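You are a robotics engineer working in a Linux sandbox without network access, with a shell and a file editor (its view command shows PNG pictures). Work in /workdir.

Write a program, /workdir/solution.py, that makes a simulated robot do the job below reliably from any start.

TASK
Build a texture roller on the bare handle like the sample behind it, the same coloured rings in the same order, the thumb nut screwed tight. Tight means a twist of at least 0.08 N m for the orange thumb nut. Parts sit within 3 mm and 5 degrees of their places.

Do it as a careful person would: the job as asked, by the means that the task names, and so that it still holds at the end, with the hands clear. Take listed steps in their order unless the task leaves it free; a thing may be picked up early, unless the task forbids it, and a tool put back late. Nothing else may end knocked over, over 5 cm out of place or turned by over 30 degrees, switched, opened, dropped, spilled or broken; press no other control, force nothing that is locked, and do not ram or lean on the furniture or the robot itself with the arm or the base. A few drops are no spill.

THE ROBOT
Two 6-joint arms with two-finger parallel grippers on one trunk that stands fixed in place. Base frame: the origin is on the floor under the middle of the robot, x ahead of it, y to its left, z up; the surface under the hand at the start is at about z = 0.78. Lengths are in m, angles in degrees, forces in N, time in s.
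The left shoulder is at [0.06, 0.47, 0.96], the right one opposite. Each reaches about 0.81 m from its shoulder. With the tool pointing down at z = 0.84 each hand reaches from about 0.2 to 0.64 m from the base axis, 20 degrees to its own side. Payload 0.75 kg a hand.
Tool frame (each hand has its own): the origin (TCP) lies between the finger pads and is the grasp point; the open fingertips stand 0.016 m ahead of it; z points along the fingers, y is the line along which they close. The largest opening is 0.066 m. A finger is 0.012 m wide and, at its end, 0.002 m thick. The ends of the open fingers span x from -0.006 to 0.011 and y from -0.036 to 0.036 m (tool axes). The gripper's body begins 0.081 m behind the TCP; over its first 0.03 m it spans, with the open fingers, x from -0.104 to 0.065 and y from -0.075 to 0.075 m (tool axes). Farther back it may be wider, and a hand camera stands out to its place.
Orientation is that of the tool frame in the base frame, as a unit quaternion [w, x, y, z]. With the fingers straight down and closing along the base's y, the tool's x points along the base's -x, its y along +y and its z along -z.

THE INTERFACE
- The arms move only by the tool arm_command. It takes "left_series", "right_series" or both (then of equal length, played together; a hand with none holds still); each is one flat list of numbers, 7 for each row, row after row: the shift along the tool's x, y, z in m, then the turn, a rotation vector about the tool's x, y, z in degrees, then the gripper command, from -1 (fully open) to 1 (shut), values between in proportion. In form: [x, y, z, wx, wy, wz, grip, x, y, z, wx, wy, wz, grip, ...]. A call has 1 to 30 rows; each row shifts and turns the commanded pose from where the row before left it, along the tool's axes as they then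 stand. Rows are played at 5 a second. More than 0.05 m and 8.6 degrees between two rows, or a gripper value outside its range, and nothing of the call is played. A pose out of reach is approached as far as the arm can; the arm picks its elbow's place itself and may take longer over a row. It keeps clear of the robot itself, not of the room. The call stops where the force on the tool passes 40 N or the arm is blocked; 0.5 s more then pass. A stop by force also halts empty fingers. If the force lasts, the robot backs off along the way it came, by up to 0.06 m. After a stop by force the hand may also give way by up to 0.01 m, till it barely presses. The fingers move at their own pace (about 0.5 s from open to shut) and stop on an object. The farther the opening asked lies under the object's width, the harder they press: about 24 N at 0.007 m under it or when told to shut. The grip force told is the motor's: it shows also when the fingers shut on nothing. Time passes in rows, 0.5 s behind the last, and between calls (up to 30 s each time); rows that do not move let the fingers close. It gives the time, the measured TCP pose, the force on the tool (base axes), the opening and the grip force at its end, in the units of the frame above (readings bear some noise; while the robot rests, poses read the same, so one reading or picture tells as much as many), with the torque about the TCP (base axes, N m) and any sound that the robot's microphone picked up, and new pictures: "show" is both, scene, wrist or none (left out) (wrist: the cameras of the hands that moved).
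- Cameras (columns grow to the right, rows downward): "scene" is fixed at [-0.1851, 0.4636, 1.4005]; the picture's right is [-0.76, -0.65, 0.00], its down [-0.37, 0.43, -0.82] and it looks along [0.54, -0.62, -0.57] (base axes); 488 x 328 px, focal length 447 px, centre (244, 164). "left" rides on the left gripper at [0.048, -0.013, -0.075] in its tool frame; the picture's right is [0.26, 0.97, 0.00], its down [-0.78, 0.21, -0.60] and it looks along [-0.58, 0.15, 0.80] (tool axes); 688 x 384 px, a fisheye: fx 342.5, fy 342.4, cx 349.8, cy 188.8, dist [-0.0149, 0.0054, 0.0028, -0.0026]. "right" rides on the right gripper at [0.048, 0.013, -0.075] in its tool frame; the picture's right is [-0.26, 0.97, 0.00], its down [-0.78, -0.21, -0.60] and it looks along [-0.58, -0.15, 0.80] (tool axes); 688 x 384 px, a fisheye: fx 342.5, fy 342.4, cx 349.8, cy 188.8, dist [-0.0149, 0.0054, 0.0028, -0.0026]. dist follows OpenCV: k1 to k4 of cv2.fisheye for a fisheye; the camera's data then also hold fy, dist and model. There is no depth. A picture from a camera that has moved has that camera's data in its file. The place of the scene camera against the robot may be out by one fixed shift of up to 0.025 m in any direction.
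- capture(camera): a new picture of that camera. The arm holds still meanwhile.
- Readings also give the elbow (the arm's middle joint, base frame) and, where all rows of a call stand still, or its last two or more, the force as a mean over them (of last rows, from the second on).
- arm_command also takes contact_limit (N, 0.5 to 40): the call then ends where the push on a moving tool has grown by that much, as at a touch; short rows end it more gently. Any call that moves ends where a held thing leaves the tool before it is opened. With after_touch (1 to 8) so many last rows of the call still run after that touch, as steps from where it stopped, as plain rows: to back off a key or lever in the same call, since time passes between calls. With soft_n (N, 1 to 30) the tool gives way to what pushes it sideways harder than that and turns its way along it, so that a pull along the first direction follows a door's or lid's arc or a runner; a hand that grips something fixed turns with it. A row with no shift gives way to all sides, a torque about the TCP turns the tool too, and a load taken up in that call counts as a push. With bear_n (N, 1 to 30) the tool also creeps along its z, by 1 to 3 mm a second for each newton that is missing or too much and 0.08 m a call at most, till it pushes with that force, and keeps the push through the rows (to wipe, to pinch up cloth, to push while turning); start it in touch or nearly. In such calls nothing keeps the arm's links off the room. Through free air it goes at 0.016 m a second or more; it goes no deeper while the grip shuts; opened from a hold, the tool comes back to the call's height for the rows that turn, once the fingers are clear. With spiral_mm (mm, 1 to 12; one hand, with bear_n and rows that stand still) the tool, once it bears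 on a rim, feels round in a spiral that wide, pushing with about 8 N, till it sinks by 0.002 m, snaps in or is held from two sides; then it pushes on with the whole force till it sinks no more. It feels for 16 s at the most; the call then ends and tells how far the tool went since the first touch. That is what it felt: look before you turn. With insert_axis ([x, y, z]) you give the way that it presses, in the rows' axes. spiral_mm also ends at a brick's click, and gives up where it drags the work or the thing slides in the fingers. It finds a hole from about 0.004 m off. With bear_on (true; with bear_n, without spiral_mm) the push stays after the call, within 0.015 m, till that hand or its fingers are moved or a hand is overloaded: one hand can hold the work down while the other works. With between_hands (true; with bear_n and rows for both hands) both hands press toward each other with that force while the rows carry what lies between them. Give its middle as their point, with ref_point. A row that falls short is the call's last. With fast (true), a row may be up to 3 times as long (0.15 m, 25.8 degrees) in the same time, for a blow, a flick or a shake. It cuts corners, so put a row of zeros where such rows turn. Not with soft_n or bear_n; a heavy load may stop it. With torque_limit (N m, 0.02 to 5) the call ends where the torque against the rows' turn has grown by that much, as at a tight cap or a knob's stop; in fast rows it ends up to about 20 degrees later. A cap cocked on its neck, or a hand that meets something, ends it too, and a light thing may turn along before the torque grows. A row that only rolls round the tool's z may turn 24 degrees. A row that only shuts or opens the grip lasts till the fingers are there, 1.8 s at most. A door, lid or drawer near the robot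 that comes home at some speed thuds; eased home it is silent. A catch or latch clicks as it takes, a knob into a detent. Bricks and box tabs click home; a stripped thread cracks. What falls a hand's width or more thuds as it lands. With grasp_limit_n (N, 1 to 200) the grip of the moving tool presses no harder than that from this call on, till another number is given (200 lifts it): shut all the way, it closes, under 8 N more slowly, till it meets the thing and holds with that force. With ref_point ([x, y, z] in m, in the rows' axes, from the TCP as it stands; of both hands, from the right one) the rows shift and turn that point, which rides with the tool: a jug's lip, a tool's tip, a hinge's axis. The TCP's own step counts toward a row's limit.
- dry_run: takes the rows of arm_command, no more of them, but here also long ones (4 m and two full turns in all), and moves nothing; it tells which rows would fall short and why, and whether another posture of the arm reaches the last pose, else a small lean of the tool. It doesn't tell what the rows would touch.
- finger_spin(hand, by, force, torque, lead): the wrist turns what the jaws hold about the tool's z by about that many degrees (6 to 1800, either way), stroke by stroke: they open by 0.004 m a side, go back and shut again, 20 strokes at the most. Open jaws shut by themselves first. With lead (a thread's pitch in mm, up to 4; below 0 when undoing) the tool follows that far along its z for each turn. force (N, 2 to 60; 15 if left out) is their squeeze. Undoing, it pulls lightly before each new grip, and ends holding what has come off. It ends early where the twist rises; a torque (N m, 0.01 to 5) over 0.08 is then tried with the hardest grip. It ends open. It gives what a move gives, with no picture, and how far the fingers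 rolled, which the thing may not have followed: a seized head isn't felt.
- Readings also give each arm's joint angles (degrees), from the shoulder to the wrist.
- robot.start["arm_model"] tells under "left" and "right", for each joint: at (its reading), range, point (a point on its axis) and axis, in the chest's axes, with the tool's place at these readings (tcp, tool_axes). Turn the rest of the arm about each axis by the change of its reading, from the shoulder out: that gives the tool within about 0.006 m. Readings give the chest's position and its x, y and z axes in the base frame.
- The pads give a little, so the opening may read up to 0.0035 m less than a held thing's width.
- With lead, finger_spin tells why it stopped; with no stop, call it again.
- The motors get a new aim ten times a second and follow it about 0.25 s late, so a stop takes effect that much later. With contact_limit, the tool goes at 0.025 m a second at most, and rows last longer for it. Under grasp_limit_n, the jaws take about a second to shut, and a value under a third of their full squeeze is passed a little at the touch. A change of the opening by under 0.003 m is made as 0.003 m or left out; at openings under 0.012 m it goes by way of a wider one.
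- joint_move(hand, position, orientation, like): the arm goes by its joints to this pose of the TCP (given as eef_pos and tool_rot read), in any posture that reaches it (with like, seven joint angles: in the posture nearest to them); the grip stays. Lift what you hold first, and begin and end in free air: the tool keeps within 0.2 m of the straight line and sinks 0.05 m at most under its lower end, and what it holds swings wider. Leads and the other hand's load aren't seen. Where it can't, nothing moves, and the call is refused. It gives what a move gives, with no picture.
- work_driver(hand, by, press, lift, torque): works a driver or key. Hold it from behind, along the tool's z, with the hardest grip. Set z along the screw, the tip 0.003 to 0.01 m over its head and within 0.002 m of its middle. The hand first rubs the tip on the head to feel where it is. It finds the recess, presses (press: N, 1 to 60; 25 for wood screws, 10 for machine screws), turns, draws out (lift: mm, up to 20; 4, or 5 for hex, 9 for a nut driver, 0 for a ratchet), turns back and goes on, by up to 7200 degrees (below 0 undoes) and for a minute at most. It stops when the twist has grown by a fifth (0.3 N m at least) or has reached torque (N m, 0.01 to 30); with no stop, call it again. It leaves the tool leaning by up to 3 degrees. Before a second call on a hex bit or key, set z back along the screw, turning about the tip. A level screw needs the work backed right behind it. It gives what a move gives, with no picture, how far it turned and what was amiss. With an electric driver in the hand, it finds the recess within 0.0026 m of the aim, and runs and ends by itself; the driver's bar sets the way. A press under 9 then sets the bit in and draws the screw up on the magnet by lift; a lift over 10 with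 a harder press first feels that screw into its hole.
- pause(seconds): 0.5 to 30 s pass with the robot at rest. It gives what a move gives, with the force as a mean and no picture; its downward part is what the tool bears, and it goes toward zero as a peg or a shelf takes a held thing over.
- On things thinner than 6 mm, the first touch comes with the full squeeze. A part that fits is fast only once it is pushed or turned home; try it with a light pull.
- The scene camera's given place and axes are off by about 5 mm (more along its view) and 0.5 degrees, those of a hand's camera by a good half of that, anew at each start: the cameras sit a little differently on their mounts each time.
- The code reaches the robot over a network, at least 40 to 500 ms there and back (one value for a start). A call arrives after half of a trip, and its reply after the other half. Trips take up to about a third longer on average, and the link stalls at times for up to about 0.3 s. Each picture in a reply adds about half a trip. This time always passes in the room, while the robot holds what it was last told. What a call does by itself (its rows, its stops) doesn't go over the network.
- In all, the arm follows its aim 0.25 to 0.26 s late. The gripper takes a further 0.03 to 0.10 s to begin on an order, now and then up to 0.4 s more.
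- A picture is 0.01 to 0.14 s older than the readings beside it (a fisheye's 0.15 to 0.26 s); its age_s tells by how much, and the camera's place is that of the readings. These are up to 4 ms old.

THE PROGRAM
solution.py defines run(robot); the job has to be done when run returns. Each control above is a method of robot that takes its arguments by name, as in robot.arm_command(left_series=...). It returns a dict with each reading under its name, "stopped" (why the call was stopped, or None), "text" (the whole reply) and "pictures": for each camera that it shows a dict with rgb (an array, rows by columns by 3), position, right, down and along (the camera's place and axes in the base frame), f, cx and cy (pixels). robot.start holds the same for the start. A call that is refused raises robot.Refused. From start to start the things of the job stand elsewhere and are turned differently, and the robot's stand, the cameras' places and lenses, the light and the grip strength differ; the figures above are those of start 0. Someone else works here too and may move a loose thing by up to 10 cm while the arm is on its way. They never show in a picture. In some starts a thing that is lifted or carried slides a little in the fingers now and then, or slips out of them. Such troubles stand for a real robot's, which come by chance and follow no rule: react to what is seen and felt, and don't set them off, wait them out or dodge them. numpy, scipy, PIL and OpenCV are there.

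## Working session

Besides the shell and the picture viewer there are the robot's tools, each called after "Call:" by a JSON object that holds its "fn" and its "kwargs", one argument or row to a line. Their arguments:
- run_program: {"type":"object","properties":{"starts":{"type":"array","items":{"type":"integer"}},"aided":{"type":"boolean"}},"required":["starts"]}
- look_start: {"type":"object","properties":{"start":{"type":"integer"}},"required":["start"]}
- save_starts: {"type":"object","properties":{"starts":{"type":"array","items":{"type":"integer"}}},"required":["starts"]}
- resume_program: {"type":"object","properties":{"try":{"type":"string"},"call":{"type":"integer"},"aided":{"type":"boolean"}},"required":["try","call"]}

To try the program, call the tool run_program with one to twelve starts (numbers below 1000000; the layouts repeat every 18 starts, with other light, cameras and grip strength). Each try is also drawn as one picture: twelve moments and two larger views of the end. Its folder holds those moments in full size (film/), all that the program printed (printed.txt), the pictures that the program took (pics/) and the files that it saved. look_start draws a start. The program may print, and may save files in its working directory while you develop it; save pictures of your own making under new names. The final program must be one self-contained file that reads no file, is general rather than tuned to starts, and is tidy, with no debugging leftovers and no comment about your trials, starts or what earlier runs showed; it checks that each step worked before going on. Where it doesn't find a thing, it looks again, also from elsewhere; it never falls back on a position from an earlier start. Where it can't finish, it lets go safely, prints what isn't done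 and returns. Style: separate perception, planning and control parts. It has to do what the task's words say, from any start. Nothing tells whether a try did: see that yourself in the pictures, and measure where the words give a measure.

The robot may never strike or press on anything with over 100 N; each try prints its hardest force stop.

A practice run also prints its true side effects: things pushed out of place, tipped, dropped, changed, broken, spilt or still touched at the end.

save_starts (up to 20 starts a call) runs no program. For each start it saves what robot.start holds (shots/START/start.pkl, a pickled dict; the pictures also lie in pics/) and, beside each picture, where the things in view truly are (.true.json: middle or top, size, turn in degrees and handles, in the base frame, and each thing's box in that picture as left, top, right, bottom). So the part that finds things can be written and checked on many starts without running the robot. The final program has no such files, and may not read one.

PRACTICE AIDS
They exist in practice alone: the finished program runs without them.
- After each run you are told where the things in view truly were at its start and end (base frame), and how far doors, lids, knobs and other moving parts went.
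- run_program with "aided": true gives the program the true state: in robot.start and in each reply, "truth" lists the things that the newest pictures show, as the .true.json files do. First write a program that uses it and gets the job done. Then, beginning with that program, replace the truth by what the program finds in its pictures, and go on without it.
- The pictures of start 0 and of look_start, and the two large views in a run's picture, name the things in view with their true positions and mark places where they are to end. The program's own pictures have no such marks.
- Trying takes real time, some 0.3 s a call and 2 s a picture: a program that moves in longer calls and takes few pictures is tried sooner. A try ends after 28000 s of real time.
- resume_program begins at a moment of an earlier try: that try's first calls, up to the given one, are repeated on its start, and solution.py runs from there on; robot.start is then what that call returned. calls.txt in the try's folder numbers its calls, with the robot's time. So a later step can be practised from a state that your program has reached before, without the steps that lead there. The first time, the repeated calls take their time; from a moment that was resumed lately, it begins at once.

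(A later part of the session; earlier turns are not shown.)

```bash
cd /workdir && cat src/1_geometry.py src/2_shapes.py
```

```text
"""Builds a texture roller like the sample: core, five rings, end disc, washer and thumb nut.

Perception fits models of the fixture and the parts to the wrist pictures, and learns each
arm's joint errors on the way. Planning chooses hands, grasps, hand-over spots and routes.
Control moves the arms by their readings. The job strings the steps together and checks each.
"""
from contextlib import contextmanager
from functools import cache, cached_property, partial
from itertools import chain, islice, product
from typing import NamedTuple

import cv2
import numpy as np
from scipy.spatial.transform import Rotation

MM = 1e-3
DEG = np.pi / 180
HANDS = ('left', 'right')
UP = np.array([0.0, 0.0, 1.0])
DOWNWARD = np.diag([-1.0, 1.0, -1.0])


class Trouble(Exception):
    """A step did not work."""


# ----------------------------------------------------------------------------
# Geometry
# ----------------------------------------------------------------------------

def skew(v):
    return np.array([[0, -v[2], v[1]], [v[2], 0, -v[0]], [-v[1], v[0], 0]])


def rotation(vector):
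    return cv2.Rodrigues(np.array(vector, float))[0]


def rotation_vector(R):
    return Rotation.from_matrix(R).as_rotvec()


def pose(position=(0, 0, 0), R=None):
    T = np.eye(4)
    T[:3, 3] = position
    if R is not None:
        T[:3, :3] = R
    return T


def upright(x, y, z, yaw=0.0):
    return pose((x, y, z), rotation(UP * yaw))


def hand_pose(position, yaw=0.0, pitch=0.0):
    """The tool pointing down, turned about the vertical, then pitched about its closing line."""
    return pose(position, rotation(UP * yaw) @ DOWNWARD @ rotation((0, pitch, 0)))


def raised(T, height):
    return pose(T[:3, 3] + UP * height, T[:3, :3])


def step_pose(d):
    return pose(d[:3], rotation(d[3:]))


def inverse(T):
    return pose(-T[:3, :3].T @ T[:3, 3], T[:3, :3].T)


def transform(T, points):
    return np.asarray(points) @ T[:3, :3].T + T[:3, 3]


def difference(T, start):
    """Shift and turn that lead from `start` to `T`, in the axes they are given in."""
    return np.r_[T[:3, 3] - start[:3, 3], rotation_vector(T[:3, :3] @ start[:3, :3].T)]


def displaced(T, d):
    return pose(T[:3, 3] + d[:3], rotation(d[3:]) @ T[:3, :3])


def unit(v):
    return v / (np.linalg.norm(v, axis=-1, keepdims=True) + 1e-12)


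def nearest_rotation(M):
    u, _, v = np.linalg.svd(M)
    return u @ v


def heading(T):
    return np.arctan2(T[1, 0], T[0, 0])


def lean(T):
    """Angle between the vertical and the z axis of a pose, whichever way that points."""
    return np.arccos(min(abs(T[2, 2]), 1.0))


def wrap(angle, period=2 * np.pi):
    return (angle + period / 2) % period - period / 2


class Chain:
    """Kinematics of one arm, in the terms of its readings."""

    JOINTS = [0, 1, 3, 4, 5, 6]
    LEAST_BEND = 12 * DEG

    def __init__(self, start, hand):
        model = start['arm_model'][hand]
        chest = np.array(start['chest position'])
        self.hand = hand
        self.home = np.radians(model['at'])[self.JOINTS]
        self.limits = np.radians(model['range'])[self.JOINTS]
        self.points = np.array(model['point'])[self.JOINTS] + chest
        self.axes = unit(np.array(model['axis'])[self.JOINTS])
        self.tool = pose(np.array(model['tcp']) + chest, nearest_rotation(np.array(model['tool_axes']).T))
        self.shoulder, elbow, wrist = self.points[[1, 2, 4]]
        self.wrist = transform(inverse(self.tool), wrist)
        self.length = np.linalg.norm(elbow - self.shoulder) + np.linalg.norm(wrist - elbow)
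        self.roll_sense = np.sign(self.axes[5] @ self.tool[:3, 2])

    def forward(self, q):
        """Tool pose, and each joint's twist (velocity at the origin, then turn) as a column."""
        T = np.eye(4)
        axes, points = np.zeros((6, 3)), np.zeros((6, 3))
        for k, (axis, point, turn) in enumerate(zip(self.axes, self.points, q - self.home)):
            axes[k], points[k] = T[:3, :3] @ axis, transform(T, point)
            R = rotation(axis * turn)
            T = T @ pose(point - R @ point, R)
        return T @ self.tool, np.vstack([np.cross(points, axes).T, axes.T])

    def jacobian(self, q):
        T, twists = self.forward(q)
        return T, np.vstack([twists[:3] - skew(T[:3, 3]) @ twists[3:], twists[3:]])

    def bend(self, T):
        """How far the elbow is from straight with the tool at `T`."""
        return 2 * np.arccos(min(np.linalg.norm(transform(T, self.wrist) - self.shoulder) / self.length, 1.0))

    def solve(self, T):
        """Joint angles that give the tool pose `T` with the elbow up, or None."""
        if self.bend(T) < self.LEAST_BEND:
            return None
        x, y, _ = transform(T, self.wrist) - self.shoulder
        q = np.array([np.arctan2(y, x) * self.axes[0, 2], 0.5, 1.0, 0.0, 1.5, 0.0])
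        q[5] = self.roll_sense * heading(inverse(self.forward(q)[0]) @ T)
        for _ in range(40):
            reached, J = self.jacobian(q)
            error = difference(T, reached)
            if np.abs(error).max() < 1e-5:
                return wrap(q)
            step = np.linalg.solve(J.T @ J + 1e-6 * np.eye(6), J.T @ error)
            q = q + step / max(1.0, np.abs(step).max() / 0.4)
        return None

    def read_pose(self, reading):
        w, x, y, z = reading[self.hand + '_tool_rot']
        return pose(reading[self.hand + '_eef_pos'], Rotation.from_quat([x, y, z, w]).as_matrix())

    def read_joints(self, reading):
        """The joint readings, with their rounding refined by the tool pose read beside them."""
        q = np.radians(reading[self.hand + '_joint angles'])[self.JOINTS]
        T, J = self.jacobian(q)
        weight = 1 / np.array([1e-4] * 3 + [1.2e-3] * 3)
        A = np.vstack([J * weight[:, None], np.eye(6) / 6e-4])
        b = np.r_[difference(self.read_pose(reading), T) * weight, np.zeros(6)]
        return q + np.linalg.lstsq(A, b, rcond=None)[0]


# ----------------------------------------------------------------------------
# Shapes of the things, each a few prisms along its own z (sizes in mm)
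# ----------------------------------------------------------------------------

def circle(diameter, sides=48):
    angles = np.arange(sides) * 2 * np.pi / sides
    return diameter / 2 * np.c_[np.cos(angles), np.sin(angles)]


def rectangle(width, length):
    return np.array([[1, 1], [-1, 1], [-1, -1], [1, -1]]) * [width / 2, length / 2]


def rounded_bar(width, length, head_radius, tail_radius):
    corners = []
    for k, (sx, sy) in enumerate([(1, 1), (-1, 1), (-1, -1), (1, -1)]):
        radius = head_radius if sy > 0 else tail_radius
        angles = (k + np.linspace(0, 1, 6)) * np.pi / 2
        middle = [sx * (width / 2 - radius), sy * (length / 2 - radius)]
        corners.append(middle + radius * np.c_[np.cos(angles), np.sin(angles)])
    return np.vstack(corners)


def toothed(teeth, profile):
    """An outline that repeats a profile of (fraction of the pitch, radius)."""
    fractions, radii = np.array(profile).T
    angles = (np.arange(teeth)[:, None] + fractions).ravel() * 2 * np.pi / teeth
    return np.tile(radii, teeth)[:, None] * np.c_[np.cos(angles), np.sin(angles)]


class Prism:
    """A solid with an optional hole. It gives points on its edges and tells what it hides."""

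    GRID = 0.25 * MM

    def __init__(self, outline, bottom, top, hole=None, at=(0, 0), step=1.0, weight=1.0, walls=True, rim=True):
        self.outline = (outline + at) * MM
        self.hole = None if hole is None else (hole + at) * MM
        self.bottom, self.top = bottom * MM, top * MM
        self.step, self.weight, self.walls, self.rim = step * MM, weight, walls, rim
        self.low = np.r_[self.outline.min(0), self.bottom]
        self.high = np.r_[self.outline.max(0), self.top]
        self.solid = self._cross_section() if top - bottom > 1 else None

    def _cross_section(self):
        size = np.ceil((self.high - self.low)[:2] / self.GRID).astype(int) + 1
        section = np.zeros(size[::-1], np.uint8)
        for polygon, value in ((self.outline, 1), (self.hole, 0)):
            if polygon is not None:
                corners = np.round((polygon - self.low[:2]) / self.GRID * 16).astype(np.int32)
                cv2.fillPoly(section, [corners], value, shift=4)
        return cv2.erode(section, np.ones((3, 3)), borderValue=0).astype(bool)

    def edges(self):
        """Rows of: point, direction, the normals of the two faces, and whether the crease shows."""
        rows = []
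        for polygon in [self.outline] + ([] if self.hole is None else [self.hole[::-1]]):
            sides = np.roll(polygon, -1, 0) - polygon
            lengths = np.linalg.norm(sides, axis=1)
            along = np.c_[unit(sides), np.zeros(len(sides))]
            normals = np.cross(along, UP)
            ends = np.cumsum(lengths)
            count = int(ends[-1] / self.step)
            runs = (np.arange(count) + 0.5) * ends[-1] / count
            side = np.searchsorted(ends, runs)
            left = ends[side] - runs
            clear = (lengths[side] < 5 * MM) | (np.minimum(left, lengths[side] - left) > 0.6 * MM)
            side, left = side[clear], left[clear]
            points = polygon[side] + along[side, :2] * (lengths[side] - left)[:, None]
            ones = np.ones((len(side), 1))
            if self.rim:
                rows.append(np.c_[points, ones * self.top, along[side], normals[side], ones * UP, ones])
            if self.solid is None or not self.walls:
                continue
            rows.append(np.c_[points, ones * self.bottom, along[side], normals[side], ones * -UP, ones])
            ones = np.ones((len(polygon), 1))
            for z in np.arange(self.bottom + self.step, self.top - 0.4 * self.step, self.step):
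                rows.append(np.c_[polygon, ones * z, ones * UP, normals, np.roll(normals, 1, 0),
                                  ones * (len(polygon) == 4)])
        return np.vstack(rows)

    def skin(self):
        """Rows of: a point on the surface away from the edges, and its normal."""
        middle = (self.low + self.high)[:2] / 2
        ring = circle(2, 12) @ rotation(UP * 0.26)[:2, :2]
        reach = np.abs(self.outline - middle).max(0).min()
        inner = 0 if self.hole is None else np.linalg.norm(self.hole - middle, axis=1).max()
        ones = np.ones((len(ring), 1))
        face = middle + ring * (reach * 0.9 + inner) / 2
        wall = middle + ring * reach / (np.abs(ring).max(1, keepdims=True) if len(self.outline) == 4 else 1)
        rows = [np.zeros((0, 6))]
        if reach - inner > 2 * MM:
            rows += [np.c_[face, ones * self.top, ones * UP], np.c_[face, ones * self.bottom, ones * -UP]]
        if self.top - self.bottom > 8 * MM:
            rows += [np.c_[wall, ones * z, ring, 0 * ones] for z in np.linspace(self.bottom, self.top, 4)[1:3]]
        return np.vstack(rows)

    def hides(self, points, eye):
        """Which of the points, given in this prism's frame, it hides from the eye."""
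        hidden = np.zeros(len(points), bool)
        if self.solid is None:
            return hidden
        rays = eye - points + 1e-12
        shrink = np.array([0, 0, 0.3 * MM])
        a, b = (self.low + shrink - points) / rays, (self.high - shrink - points) / rays
        enter, leave = np.maximum(np.minimum(a, b).max(1), 0), np.minimum(np.maximum(a, b).min(1), 1)
        met = np.nonzero(leave > enter)[0]
        t = enter[met, None] + (leave - enter)[met, None] * np.linspace(0.02, 0.98, 12)
        cells = np.round((points[met, None, :2] + t[..., None] * rays[met, None, :2] - self.low[:2]) / self.GRID)
        cells = np.clip(cells.astype(int), 0, np.array(self.solid.shape[::-1]) - 1)
        hidden[met] = self.solid[cells[..., 1], cells[..., 0]].any(1)
        return hidden

    def distances(self, points):
        """How near each of the points comes to the box or cylinder around this prism; below 0 within that."""
        offsets, half = np.abs(points - (self.low + self.high) / 2), (self.high - self.low) / 2
        if len(self.outline) > 24:
            offsets = np.c_[np.hypot(offsets[:, 0], offsets[:, 1]), np.zeros(len(points)), offsets[:, 2]]
        return np.linalg.norm(np.maximum(offsets - half, 0), axis=1) + np.minimum((offsets - half).max(1), 0)


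class Shape:
    def __init__(self, prisms):
        self.prisms = prisms
        edges = [prism.edges() for prism in prisms]
        self.edges = np.vstack(edges)
        self.steps = np.concatenate([np.full(len(e), p.step) for e, p in zip(edges, prisms)])
        self.weights = np.concatenate([np.full(len(e), p.weight) for e, p in zip(edges, prisms)])
        self.ranks = np.random.default_rng(0).permutation(len(self.edges)) / len(self.edges)
        skin = np.vstack([prism.skin() for prism in prisms])
        self.skin = skin[np.all([prism.distances(skin[:, :3] + skin[:, 3:] * MM) > 0 for prism in prisms], 0)]
        low, high = np.min([p.low for p in prisms], 0), np.max([p.high for p in prisms], 0)
        self.middle, self.radius = (low + high) / 2, np.linalg.norm(high - low) / 2
        self.width, self.height = (high - low)[:2].max(), high[2]
        self.points = self.edges[self.ranks * len(self.edges) < 120, :3]

    def rested(self, R):
        """The pose in which it rests, turned by `R`, on the plane z = 0 with its middle over the origin."""
        x, y, _ = R @ self.middle
        return pose((-x, -y, -(self.edges[:, :3] @ R[2]).min()), R)


def square_teeth(root, tip):
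    return [(0, root), (0.08, tip), (0.29, tip), (0.5, tip), (0.58, root), (0.79, root)]


RING_OUTLINES = {
    'green': toothed(20, square_teeth(21.0, 23.0)),
    'yellow': toothed(12, square_teeth(20.5, 23.0)),
    'purple': toothed(8, square_teeth(20.5, 23.0)),
    'red': toothed(28, [(0, 23.0), (0.5, 21.0)]),
    'black': toothed(16, [(k / 8, 21.7 + 1.25 * np.cos(k * np.pi / 4)) for k in range(8)]),
    'blue': toothed(8, [(k / 8, 20.6 + 2.4 * abs(np.cos(k * np.pi / 8))) for k in range(8)]),
}
RING_SEATS = 22.9 + 12.06 * np.arange(5)
BOARD_SIZE, BOARD_THICKNESS = (240, 540), 9
AXLE_SPOT, SAMPLE_SPOT, LABEL_SPOT, LABEL_SIZE = (-50, 40), (78, 40), (41.9, -45.3), (26.3, 90.4)
PEDESTALS, PEDESTAL_HEIGHT = {'disc': ((50, -232), 20), 'washer': ((-45, -168), 14)}, 8
AXLE_TOP, ROLLER_TOP, TABLE_HEIGHT = 102 * MM, 106 * MM, 0.78
SEATS = {'core': 18.5 * MM, 'disc': 83.4 * MM, 'washer': 88.5 * MM, 'nut': 92.3 * MM}
BASE_FRONT, BASE_TOP = 0.18, 0.86


def ring_shapes(colour):
    """A ring as it looks with either face up."""
    outline = RING_OUTLINES[colour]
    return [Shape([Prism(face, 0, 12, rectangle(16.6, 16.6), step=0.8)])
            for face in (outline, outline[::-1] * [1, -1])]


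def bar_prism(x=0.0, y=0.0):
    return Prism(rounded_bar(27.8, 164.5, 7, 13), 0, 13.2, at=(x, y - 67.7), step=2, weight=0.3)


def nut_prisms(bottom=0.0):
    """The fluted body, chamfered into a smooth cap."""
    return [Prism(circle(25.1), bottom, bottom + 12.5, step=0.8, rim=False),
            Prism(circle(24.4), bottom + 12.5, bottom + 13.8, step=0.8, walls=False)]


def sample_shape(order):
    """The sample roller above its handle; plain rings stand in while their order is unread."""
    rings = [Prism(RING_OUTLINES[colour], seat, seat + 12, step=0.8) for colour, seat in zip(order, RING_SEATS)]
    return Shape((rings or [Prism(circle(44.5), 23, 83.3)]) + [Prism(circle(36), 83.5, 88.5), *nut_prisms(92)])


def handle_shape():
    return Shape([bar_prism(), Prism(circle(14), 13.2, 18.3), Prism(circle(8), 18.3, 92, weight=0.5),
                  Prism(circle(5.9), 92, 101, step=0.6)])


def label_shape():
    return Shape([Prism(rectangle(*LABEL_SIZE), 0, 0.3, at=LABEL_SPOT)])


def board_shape():
    cleats = []
    for x, y in (AXLE_SPOT, SAMPLE_SPOT):
        cleats += [(rectangle(7.5, 16), (x + side, y + along)) for side in (-18, 18) for along in (-30, -129)]
        cleats += [(rectangle(16, 8), (x, y + along)) for along in (18.9, -154.4)]
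    prisms = [Prism(outline, 0, 9.6, at=at, step=1.5, weight=0.5) for outline, at in cleats]
    prisms += [Prism(circle(width), 0, PEDESTAL_HEIGHT, at=at, weight=0.1) for at, width in PEDESTALS.values()]
    return Shape(prisms + [bar_prism(*SAMPLE_SPOT), Prism(rectangle(*BOARD_SIZE), -0.1, 0, step=4, weight=0.3)])


def floor_height(points, margin=0.0):
    """Height of the board or the table under points of the board's frame."""
    on_board = (np.abs(points[..., :2]) < np.array(BOARD_SIZE) / 2 * MM + margin).all(-1)
    return np.where(on_board, 0.0, -BOARD_THICKNESS * MM)


class Kind(NamedTuple):
    """What is known of a kind of loose part."""
    shapes: list
    colour: str       # None for bare steel, which mirrors what is around it
    crispness: float  # the share of its outline that usually shows as an edge
    square: bool      # whether it has a square hole or shaft, so that its yaw matters
    lying: float      # angle of its axis from the vertical when it has toppled, or None
    width: float      # between the fingers
    waist: float      # height of the place where it is gripped
    bite: float       # how far the fingertips go beyond that place
    let_go: float     # height on the axle from which it slides home by itself
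    thread: float = 0.0   # the last part of its way, which it has to be screwed

    @property
    def opening(self):
        return self.width + 18 * MM


KINDS = {colour: Kind(ring_shapes(colour), colour, 0.6, True, 90 * DEG, 46 * MM, 6 * MM, 2.5 * MM, 75 * MM)
         for colour in RING_OUTLINES}
KINDS.update(
    core=Kind([Shape([Prism(circle(36), 0, 4.1, rectangle(8.6, 8.6)),
                      Prism(rectangle(16, 16), 4.1, 61.2),
                      Prism(rectangle(12, 12), 61.2, 65, rectangle(8.6, 8.6), walls=False)])],
              'white', 0.75, True, 100 * DEG, 16 * MM, 48 * MM, 3 * MM, 95 * MM),
    disc=Kind([Shape([Prism(circle(36), 0, 4.9, circle(8.2), step=0.8)])],
              'white', 0.85, False, 90 * DEG, 36 * MM, 2.5 * MM, 3.5 * MM, 95 * MM),
    washer=Kind([Shape([Prism(circle(19.6), 0, 3, circle(8.6), step=0.6, weight=0.15, rim=False),
                        Prism(circle(19.4), 0, 3, circle(8.6), step=0.6, weight=1.6, walls=False)])],
                None, 0.8, False, None, 19.6 * MM, 1.5 * MM, 3.5 * MM, 95 * MM),
    nut=Kind([Shape(nut_prisms())], 'orange', 0.75, False, 90 * DEG, 26 * MM, 6.8 * MM, 3 * MM, 98.3 * MM, 6 * MM))

# The middle of the fingertips' edges in the tool frame.
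FINGERTIP = np.array([3.5, 0, 16]) * MM
# One finger as (tool x, distance from the plane of its tip, tool z): straight edges, and convex pieces.
FINGER_EDGES = np.array([[(7.3, 0, 16), (-0.4, 0, 16)], [(-1.9, 0.1, 14), (-13.9, 3.4, -20)],
                         [(9.1, 3.1, 13.5), (13.45, 12.25, -8)]]) * MM
FINGER_PIECES = [np.array(piece) * MM for piece in (
    [(8.6, 0, 16), (-1.7, 0, 16), (8.6, 2, 16), (-1.7, 2, 16), (-24, 6.2, -48), (21, 28, -45), (19, 6, -45)],
    [(21 + x, u, z - 51) for x, z in circle(16.5, 8) for u in (6.7, 25.2)],
    [(19, 6.7, -55), (19, 25.2, -55), (19, 6.7, -71), (19, 30, -71), (-24, 6.2, -48), (-24, 6.2, -71)])]


def finger_points(points, side, opening):
    return (points + [0, opening / 2, 0]) * [1, side, 1]


@cache
def gripper_points(opening):
    """Points on the fingers, and points on the body, the camera and the wrist, in the tool frame."""
    tips, roots = FINGER_PIECES[0][:4], FINGER_PIECES[0][4:]
    finger = [tip + share * (root - tip) for tip, root, share in product(tips, roots, (0, 0.08, 0.17, 0.3, 0.5, 0.75))]
    finger = np.vstack([finger] + FINGER_PIECES[1:])
    body = list(product(np.linspace(-104, 65, 10), np.linspace(-75, 75, 9), (-81, -111)))
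    body += product((30, 55, 80), (-30, 0, 30), (-60, -95))
    body += [(x, y, z) for (x, y), z in product(circle(110, 12), (-150, -190, -230))]
    return np.vstack([finger_points(finger, side, opening) for side in (-1, 1)]), np.array(body) * MM
```

```bash
cd /workdir && cat src/3_perception.py
```

```text
# ----------------------------------------------------------------------------
# Perception: pictures
# ----------------------------------------------------------------------------

COLOURS = {'wood': (210, 163, 104), 'white': (235, 228, 212), 'orange': (232, 123, 36), 'black': (44, 39, 33),
           'red': (190, 52, 34), 'yellow': (205, 162, 20), 'green': (62, 125, 60), 'blue': (48, 57, 122),
           'purple': (117, 67, 126)}


def tint_and_level(rgb):
    """Hue and saturation as a point of the plane, and the logarithm of the brightness."""
    rgb = np.asarray(rgb, np.float32)
    hsv = cv2.cvtColor(rgb.reshape(1, -1, 3), cv2.COLOR_RGB2HSV).reshape(rgb.shape)
    return hsv[..., 1] * np.exp(1j * DEG * hsv[..., 0]), np.log(hsv[..., 2] + 5)


def peaks(scores, least, spacing, count):
    """The cells of the highest scores, no two of them near each other in the last two axes."""
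    scores, found = scores.copy(), []
    while len(found) < count and scores.max() > least:
        found.append(np.unravel_index(scores.argmax(), scores.shape))
        row, column = found[-1][-2:]
        scores[..., max(row - spacing, 0):row + spacing, max(column - spacing, 0):column + spacing] = 0
    return found


def stands_out(plan, inside, around):
    """How much fuller a plan is under one mask than under another, for every place of the masks."""
    kernel = inside / inside.sum() - around / around.sum()
    return cv2.filter2D(plan, -1, kernel.astype(np.float32), borderType=cv2.BORDER_CONSTANT)


def edge_field(rgb, blur):
    """Direction of the local edge as (cos, sin) of its doubled angle, shorter where it is faint."""
    level = np.log(cv2.GaussianBlur(rgb, (0, 0), blur) + 25)
    gx, gy = (cv2.Sobel(level, cv2.CV_32F, *order, scale=1 / 8) for order in ((1, 0), (0, 1)))
    xx, yy, xy = (gx * gx).sum(2), (gy * gy).sum(2), (gx * gy).sum(2)
    total = xx + yy + (0.05 / (0.5 + blur)) ** 2
    return np.dstack([(xx - yy) / total, 2 * xy / total])


def roundness(rgb, radius):
    """How much of a circle of this radius lies on edges of an image, for every place of its centre."""
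    y, x = np.mgrid[-int(radius) - 2:int(radius) + 3, -int(radius) - 2:int(radius) + 3]
    band = np.maximum(1.5 - np.abs(np.hypot(x, y) - radius), 0)
    kernel, field = band / band.sum() * np.exp(2j * np.arctan2(y, x)), edge_field(rgb, 0.8)
    return cv2.filter2D(field[..., 0], -1, kernel.real) + cv2.filter2D(field[..., 1], -1, kernel.imag)


class Picture:
    """One picture of a hand's fisheye camera."""

    def __init__(self, data):
        self.rgb = np.asarray(data['rgb'], np.float32)
        self.focal = np.array([data['f'], data['fy']])
        self.centre = np.array([data['cx'], data['cy']])
        self.bend = np.r_[np.asarray(data['dist'])[::-1], 1.0]
        self.soft = cv2.GaussianBlur(self.rgb, (0, 0), 0.6)
        rows, columns = self.rgb.shape[:2]
        u, v = np.meshgrid(np.arange(columns), np.arange(rows))
        self.clear = np.hypot(u - self.centre[0], v - self.centre[1]) < 0.98 * self.focal[0]
        self.clear[:3] = self.clear[-3:] = self.clear[:, :3] = self.clear[:, -3:] = False
        self.edge_field = cache(partial(edge_field, self.rgb))

    def project(self, points):
        radius = np.hypot(points[..., 0], points[..., 1]) + 1e-12
        angle = np.minimum(np.arctan2(radius, points[..., 2]), 1.5)
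        scale = angle * np.polyval(self.bend, angle ** 2) / radius
        return points[..., :2] * scale[..., None] * self.focal + self.centre

    @staticmethod
    def read(image, pixels):
        cells = np.clip(np.round(pixels).astype(int), 0, np.array(image.shape[1::-1]) - 1)
        return image[cells[..., 1], cells[..., 0]]

    def shows(self, pixels):
        return self.read(self.clear, pixels)

    @cached_property
    def balanced(self):
        """The picture with its brightness and colour cast evened out by the wood that it shows."""
        tint, level = tint_and_level(self.soft)
        wood = self.clear & (np.abs(tint - tint_and_level(COLOURS['wood'])[0]) < 0.17) & (level > np.log(60))
        return self.soft * (COLOURS['wood'] / np.median(self.soft[wood], 0)) if wood.sum() > 2000 else self.soft

    def likeness(self, pixels, colour):
        """From 0 to 1, and over a half where no other of COLOURS is nearer."""
        tint, level = tint_and_level(self.read(self.balanced, pixels))
        tints, levels = tint_and_level(list(COLOURS.values()))
        too_far = np.maximum(np.abs(level[..., None] - levels + 0.2) - 0.65, 0)
        distances = np.hypot(np.abs(tint[..., None] - tints), 0.6 * too_far) + 1e-3
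        index = list(COLOURS).index(colour)
        other = np.delete(distances, index, -1).min(-1)
        return other / (other + distances[..., index])

    @staticmethod
    def sample(image, pixels):
        grid = pixels.astype(np.float32)
        return cv2.remap(image, grid[..., 0], grid[..., 1], cv2.INTER_LINEAR, borderMode=cv2.BORDER_REPLICATE)

    def cover(self, points):
        """Leave out the convex area around some points given in the camera's frame."""
        between = (points[:, None] + points[None]).reshape(-1, 3) / 2
        hull = cv2.convexHull(np.round(self.project(between)).astype(np.int32))
        area = np.zeros(self.clear.shape, np.uint8)
        cv2.fillConvexPoly(area, hull, 1)
        cv2.polylines(area, [hull], True, 1, 6)
        self.clear &= area == 0

    def match(self, pixels, normals, weights, reach, blur):
        """How well edge points agree with the picture, for every shift up to `reach` pixels."""
        stride = 1 if blur < 1.5 else 2
        shifts = np.arange(-(reach // stride), reach // stride + 1) * stride
        margin = reach + 1
        field = cv2.copyMakeBorder(self.edge_field(blur) * self.clear[..., None], *[margin] * 4, cv2.BORDER_CONSTANT)
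        doubled = np.c_[normals[:, 0] ** 2 - normals[:, 1] ** 2, 2 * normals[:, 0] * normals[:, 1]]
        doubled = (doubled * (weights / weights.sum())[:, None]).astype(np.float32)
        scores = np.zeros((len(shifts), len(shifts)), np.float32)
        for (u, v), direction in zip(np.round(pixels).astype(int) + margin + shifts[0], doubled):
            scores += field[v:v + shifts[-1] * 2 + 1:stride, u:u + shifts[-1] * 2 + 1:stride] @ direction
        return scores, np.dstack(np.meshgrid(shifts, shifts)).astype(float)

    def nearest_edges(self, pixels, normals, reach):
        """Distance along each normal to the edge that suits best, and how distinct that edge is (0 to 1)."""
        runs = np.arange(-reach - 1, reach + 1.01, 0.5)
        line = pixels[:, None] + runs[:, None] * normals[:, None]
        sideways = 0.7 * normals[:, None, ::-1] * [-1, 1]
        profile = sum(self.sample(self.soft, line + k * sideways) for k in (-1, 0, 1)) / 3
        slope = np.linalg.norm(profile[:, 2:] - profile[:, :-2], axis=2)
        contrast = slope / (profile[:, 1:-1].mean(2) + 25)
        distinct = (contrast ** 2 / (contrast ** 2 + 0.08 ** 2))[:, 1:-1]
        peak = (slope[:, 1:-1] >= slope[:, :-2]) & (slope[:, 1:-1] > slope[:, 2:])
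        merit = peak * distinct * np.exp(-0.5 * (runs[2:-2] / (0.8 * reach)) ** 2)
        best, each = merit.argmax(1), np.arange(len(pixels))
        before, top, after = (slope[each, best + k] for k in range(3))
        fine = 0.25 * (before - after) / np.minimum(before - 2 * top + after, -1e-6)
        found = peak[each, best]
        return (runs[best + 2] + fine) * found, distinct[each, best] * found


# ----------------------------------------------------------------------------
# Perception: the frames of the scene and their joint estimate
# ----------------------------------------------------------------------------

def spread(sideways, vertical, tilt, yaw):
    """Standard deviations of a pose, from mm and degrees."""
    return np.array([sideways * MM] * 2 + [vertical * MM] + [tilt * DEG] * 2 + [yaw * DEG])


class Frame:
    """A pose under a parent frame; six numbers of the scene's state correct it."""

    def __init__(self, scene, name, shape=None):
        self.scene, self.name, self.shape = scene, name, shape
        self.slot = scene.allocate(6)
        self.parent = self.local = None

    @property
    def known(self):
        return self.local is not None and (self.parent is None or self.parent.known)

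    def put(self, parent, local, deviation):
        self.parent, self.local = parent, local
        self.scene.reset(self.slot, np.full(6, 1e-6))
        self.loosen(deviation)

    def loosen(self, deviation):
        """Allow for a movement with these standard deviations along the parent's axes."""
        axes = np.kron(np.eye(2), self.local[:3, :3])
        self.scene.cov[self.slot, self.slot] += axes.T @ np.diag(deviation ** 2) @ axes

    def forget(self):
        self.parent = self.local = None

    def within(self, other):
        return inverse(other.pose) @ self.pose

    @property
    def relative(self):
        return self.local @ step_pose(self.scene.state[self.slot])

    @property
    def pose(self):
        return self.relative if self.parent is None else self.parent.pose @ self.relative

    def jacobian(self):
        """The frame's twist in the world for a change of each number of the state."""
        J = np.zeros((6, len(self.scene.state))) if self.parent is None else self.parent.jacobian()
        T = self.pose
        J[:3, self.slot] = np.c_[T[:3, :3], skew(T[:3, 3]) @ T[:3, :3]]
        J[3:, self.slot] = np.c_[np.zeros((3, 3)), T[:3, :3]]
        return J


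class ToolFrame:
    """Where a hand truly is: its joint readings, plus an offset and some play in each joint."""

    OFFSET = np.array([2.5, 2.5, 2.5, 4, 4, 4]) * DEG
    PLAY = np.array([0.15, 0.12, 0.12, 0.25, 0.2, 0.25]) * DEG
    DRIFT = 0.1 * DEG
    known = True

    def __init__(self, scene, chain, reading):
        self.scene, self.chain, self.hand = scene, chain, chain.hand
        self.parent = Frame(scene, 'stand')
        self.parent.put(None, np.eye(4), spread(3, 8, 0.4, 0.1))
        self.offset, self.play = scene.allocate(6), scene.allocate(6)
        scene.reset(self.offset, self.OFFSET)
        scene.reset(self.play, self.PLAY)
        self.joints = chain.read_joints(reading)
        self._solved = None, None
        self.follow(reading)

    def follow(self, reading):
        """Take over new readings; the farther a joint has turned, the less its former play tells."""
        self.read_pose, self.opening = self.chain.read_pose(reading), reading[self.hand + '_grip_width']
        self.twist = -self.read_pose[:3, 2] @ reading[self.hand + '_moment']
        joints = self.chain.read_joints(reading)
        turned = np.abs(joints - self.joints)
        self.joints = joints
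        kept = np.exp(-(turned + 0.1 * turned.max()) / (1.0 * DEG))
        scene = self.scene
        scene.state[self.play] *= kept
        scene.cov[self.play] *= kept[:, None]
        scene.cov[:, self.play] *= kept
        scene.cov[self.play, self.play] += np.diag(self.PLAY ** 2 * (1 - kept ** 2))
        scene.cov[self.offset, self.offset] += np.eye(6) * self.DRIFT ** 2 * turned[:5].max()

    @property
    def error(self):
        return self.scene.state[self.offset] + self.scene.state[self.play]

    def _forward(self):
        q = self.joints + self.error
        if not np.array_equal(q, self._solved[0]):
            self._solved = q, self.chain.forward(q)
        return self._solved[1]

    @property
    def pose(self):
        return self.parent.pose @ self._forward()[0]

    def jacobian(self):
        J = self.parent.jacobian()
        J[:, self.offset] = J[:, self.play] = self._forward()[1]
        return J

    def bend(self, T):
        return self.chain.bend(inverse(self.parent.pose) @ T)

    def posture(self, T):
        """The joint readings at which the tool is truly at `T`, or None."""
        q = self.chain.solve(inverse(self.parent.pose) @ T)
        return None if q is None else q - self.error


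class Scene:
    """A Kalman filter over both arms' errors and the poses of all things."""

    def __init__(self):
        self.state, self.cov = np.zeros(0), np.zeros((0, 0))
        self.things = []

    def allocate(self, count):
        start = len(self.state)
        self.state, self.cov = np.r_[self.state, np.zeros(count)], np.pad(self.cov, (0, count))
        self.reset(slice(start, start + count), np.ones(count))
        return slice(start, start + count)

    def reset(self, slot, deviation):
        self.state[slot] = self.cov[slot] = self.cov[:, slot] = 0
        self.cov[slot, slot] = np.diag(deviation ** 2)

    def save(self):
        return self.state.copy(), self.cov.copy()

    def restore(self, saved):
        self.state, self.cov = (array.copy() for array in saved)

    def add(self, thing):
        self.things.append(thing)
        return thing

    def solids(self):
        return [thing for thing in self.things if thing.known]


# ----------------------------------------------------------------------------
# Perception: fitting the scene to a picture
# ----------------------------------------------------------------------------

class Outline:
    """The edge points of one thing that a camera should see."""

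    def __init__(self, view, thing, spacing=2.5):
        self.view, self.thing = view, thing
        shape, T = thing.shape, inverse(view.camera.pose) @ thing.pose
        rays = inverse(T)[:3, 3] - shape.edges[:, :3]
        distances = np.linalg.norm(rays, axis=1)
        first, second = ((shape.edges[:, k:k + 3] * rays).sum(1) > 0 for k in (6, 9))
        drawn = (first != second) | (first & (shape.edges[:, 12] > 0))
        lengths = np.linalg.norm(np.cross(shape.edges[:, 3:6], rays), axis=1) * shape.steps / distances ** 2
        chosen = np.nonzero(drawn & (shape.ranks < lengths * view.picture.focal[0] / spacing))[0]
        chosen = chosen[view.sees(transform(thing.pose, shape.edges[chosen, :3]))]
        self.points, self.directions = shape.edges[chosen, :3], shape.edges[chosen, 3:6]
        self.weights = shape.weights[chosen] * np.where(first == second, 0.6, 1.0)[chosen]

    def __len__(self):
        return len(self.points)

    def project(self):
        """Pixels, edge normals, and each pixel's motion for a twist of the thing against the camera."""
        picture, camera, T = self.view.picture, self.view.camera.pose, self.thing.pose
        world = transform(T, self.points)
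        seen = transform(inverse(camera), world)
        pixels = picture.project(seen)
        slopes = np.stack([(picture.project(seen + 1e-5 * axis) - pixels) / 1e-5 for axis in camera[:3, :3]], -1)
        tangents = unit(np.einsum('nij,nj->ni', slopes, self.directions @ T[:3, :3].T))
        motion = np.concatenate([slopes, np.cross(world[:, None], slopes)], -1)
        return pixels, tangents[:, ::-1] * [-1, 1], motion

    def coupling(self):
        return self.thing.jacobian() - self.view.camera.jacobian()

    def agreement(self):
        """The share of the outline that lies on an edge of the picture, from about 0 to 1."""
        pixels, normals, _ = self.project()
        field = self.view.picture.sample(self.view.picture.edge_field(0.8), pixels[None])[0]
        along = field[:, 0] * (normals[:, 0] ** 2 - normals[:, 1] ** 2) + field[:, 1] * 2 * normals.prod(1)
        return float(np.average(along, weights=self.weights))

    def play(self, cov):
        """How the outline as a whole moves with the state, and the covariance of its place in pixels."""
        H = self.project()[2].mean(0) @ self.coupling()
        return H, H @ cov @ H.T + 2.0 * np.eye(2)

    def slide(self, play, limit=90):
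        """The shift in pixels at which it fits best: how far the fit exceeds chance, the shift, its covariance."""
        picture = self.view.picture
        pixels, normals, _ = self.project()
        inside = np.nonzero(picture.shows(pixels))[0]
        if len(inside) < View.FEWEST_POINTS:
            return -1.0, None, None
        reach = int(min(3 + 3.5 * np.sqrt(np.linalg.eigvalsh(play)[1]), limit))
        some = inside[::1 + len(inside) // 200]
        scores, shifts = picture.match(pixels[some], normals[some], self.weights[some], reach, 1.2 if reach < 25 else 2.0)
        merit = scores - 0.01 * np.einsum('...i,ij,...j', shifts, np.linalg.inv(play), shifts)
        best = np.unravel_index(merit.argmax(), merit.shape)
        rivals = shifts[merit > merit[best] - 0.05] - shifts[best]
        chance = 0.22 + 1.0 / np.sqrt(self.weights[inside].sum())
        return merit[best] - chance, shifts[best], rivals.T @ rivals / len(rivals) * 2 + np.eye(2)


class FingerOutline(Outline):
    """The straight edges of one open finger."""

    def __init__(self, view, tool, side, opening):
        self.view, self.thing = view, tool
        points, directions = [], []
        for start, end in finger_points(FINGER_EDGES, side, opening):
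            count = 12 + int(np.linalg.norm(end - start) / (1.5 * MM))
            points.append(np.linspace(start, end, count))
            directions.append(np.tile(unit(end - start), (count, 1)))
        self.points, self.directions = np.vstack(points), np.vstack(directions)
        self.weights = np.ones(len(self.points))


class View:
    """One picture together with the camera that took it."""

    FEWEST_POINTS = 14

    def __init__(self, scene, camera, picture):
        self.scene, self.camera, self.picture = scene, camera, picture

    def pixels(self, world):
        return self.picture.project(transform(inverse(self.camera.pose), world))

    def sees(self, world):
        """Which points of the world are in the picture and not hidden."""
        camera = self.camera.pose
        visible = ((world - camera[:3, 3]) @ camera[:3, 2] > 0.01) & self.picture.shows(self.pixels(world))
        for other in self.scene.solids():
            into = inverse(other.pose)
            eye = transform(into, camera[:3, 3])
            rays = unit(transform(into, world) - eye)
            near = np.linalg.norm(np.cross(rays, other.shape.middle - eye), axis=1) < other.shape.radius
            for prism in other.shape.prisms:
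                tried = np.nonzero(visible & near)[0]
                if len(tried):
                    visible[tried] = ~prism.hides(transform(into, world[tried]), eye)
        return visible

    def outlines(self, things):
        found = (Outline(self, thing) for thing in things)
        return [outline for outline in found if len(outline) >= self.FEWEST_POINTS]

    def agreement(self, things):
        outlines = self.outlines(things)
        weights = [outline.weights.sum() for outline in outlines]
        return np.average([outline.agreement() for outline in outlines], weights=weights) if outlines else 0.0

    def colour_likeness(self, thing):
        """How much a thing looks like its colour, but for some glare; None if that cannot be told."""
        if thing.kind.colour is None or thing.held:
            return None
        T, skin = thing.pose, thing.shape.skin
        world, normals = transform(T, skin[:, :3]), skin[:, 3:] @ T[:3, :3].T
        facing = (unit(self.camera.pose[:3, 3] - world) * normals).sum(1) > 0.25
        if thing.kind.colour == 'white':
            facing &= normals[:, 2] > 0.3   # white walls take on the colour of the wood
        world = world[facing & self.sees(world)]
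        if len(world) < 4:
            return None
        return np.sort(self.picture.likeness(self.pixels(world), thing.kind.colour))[len(world) // 3:].mean()

    def plan_of(self, colour, world):
        """The likeness to a colour over a grid of points of the world; it is low where they don't show."""
        plan = self.picture.likeness(self.pixels(world), colour).astype(np.float32)
        high = plan > 0.3
        plan[high] = np.where(self.sees(world[high]), plan[high], 0.2)
        return plan

    def circles_in(self, world, radius):
        """The roundness over a grid of points of the world, for a radius in its cells; 0 where they don't show."""
        pixels = self.pixels(world)
        plan = roundness(self.picture.sample(self.picture.rgb, pixels), radius)
        high = plan > 0.2
        plan[high] *= self.sees(world[high])
        return plan

    def hide_fingers(self, opening):
        into = inverse(self.camera.relative)
        for side in (-1, 1):
            for piece in FINGER_PIECES:
                self.picture.cover(transform(into, finger_points(piece, side, opening)))

    def fit_fingers(self, opening):
        """Find how the camera sits on its mount from where the empty fingers show."""
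        prior = self.scene.state.copy()
        outlines = [FingerOutline(self, self.camera.parent, side, opening) for side in (-1, 1)]
        self.align(outlines)
        cov = self.refine(outlines, prior, (6, 4, 3, 2, 2))
        if min(outline.agreement() for outline in outlines) < 0.7:
            self.scene.state = prior
            return False
        self.scene.cov = cov
        return True

    def fit(self, things, anchor=None, limit=90):
        """Correct the scene so that the outlines of the things lie on the picture's edges.

        An anchor is brought into place first, by `limit` pixels at most, to narrow the search for the others.
        """
        scene = self.scene
        prior, cov = scene.save()
        if anchor:
            self.align(self.outlines([anchor]), limit)
            scene.cov = 4 * self.refine(self.outlines([anchor]), prior, (8, 6, 5, 4, 3))
        self.align(self.outlines(things))
        if np.abs(scene.state - prior).max() > 0.02:
            self.align(self.outlines(things))
        scene.cov = cov
        self.refine(self.outlines(things), prior, (6, 4, 3, 3) if anchor else (4, 3, 3))
        scene.cov = self.refine(self.outlines(things), prior, (2, 2, 1.5))

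    def align(self, outlines, limit=90):
        """Coarse step: slide each outline over the picture as a whole, the surest thing first."""
        scene = self.scene
        cov = scene.cov.copy()
        waiting = list(outlines)
        while waiting:
            outline, H, play = max(((outline, *outline.play(cov)) for outline in waiting),
                                   key=lambda each: min(each[0].weights.sum(), 120) / np.trace(each[2]) ** 0.25)
            waiting.remove(outline)
            merit, shift, noise = outline.slide(play, limit)
            if merit > 0:
                gain = cov @ H.T @ np.linalg.inv(H @ cov @ H.T + noise)
                scene.state += gain @ shift
                cov -= gain @ H @ cov

    def refine(self, outlines, prior, reaches):
        """Fine step: draw each edge point to the nearest edge. Returns the covariance that results."""
        scene = self.scene
        information = np.linalg.inv(scene.cov)
        for reach in reaches:
            A, b = information.copy(), information @ (prior - scene.state)
            for outline in outlines:
                pixels, normals, motion = outline.project()
                misses, distinct = self.picture.nearest_edges(pixels, normals, reach)
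                weights = outline.weights * distinct / (1 + (misses / (0.25 * reach)) ** 2)
                weights /= 0.8 ** 2 * (1 + weights.sum() / 300)
                rows = np.einsum('ni,nij->nj', normals, motion)
                coupling = outline.coupling()
                A += coupling.T @ (rows.T * weights) @ rows @ coupling
                b += coupling.T @ (rows.T @ (weights * misses))
            scene.state += np.linalg.solve(A, b)
        cov = np.linalg.inv(A)
        return (cov + cov.T) / 2
```

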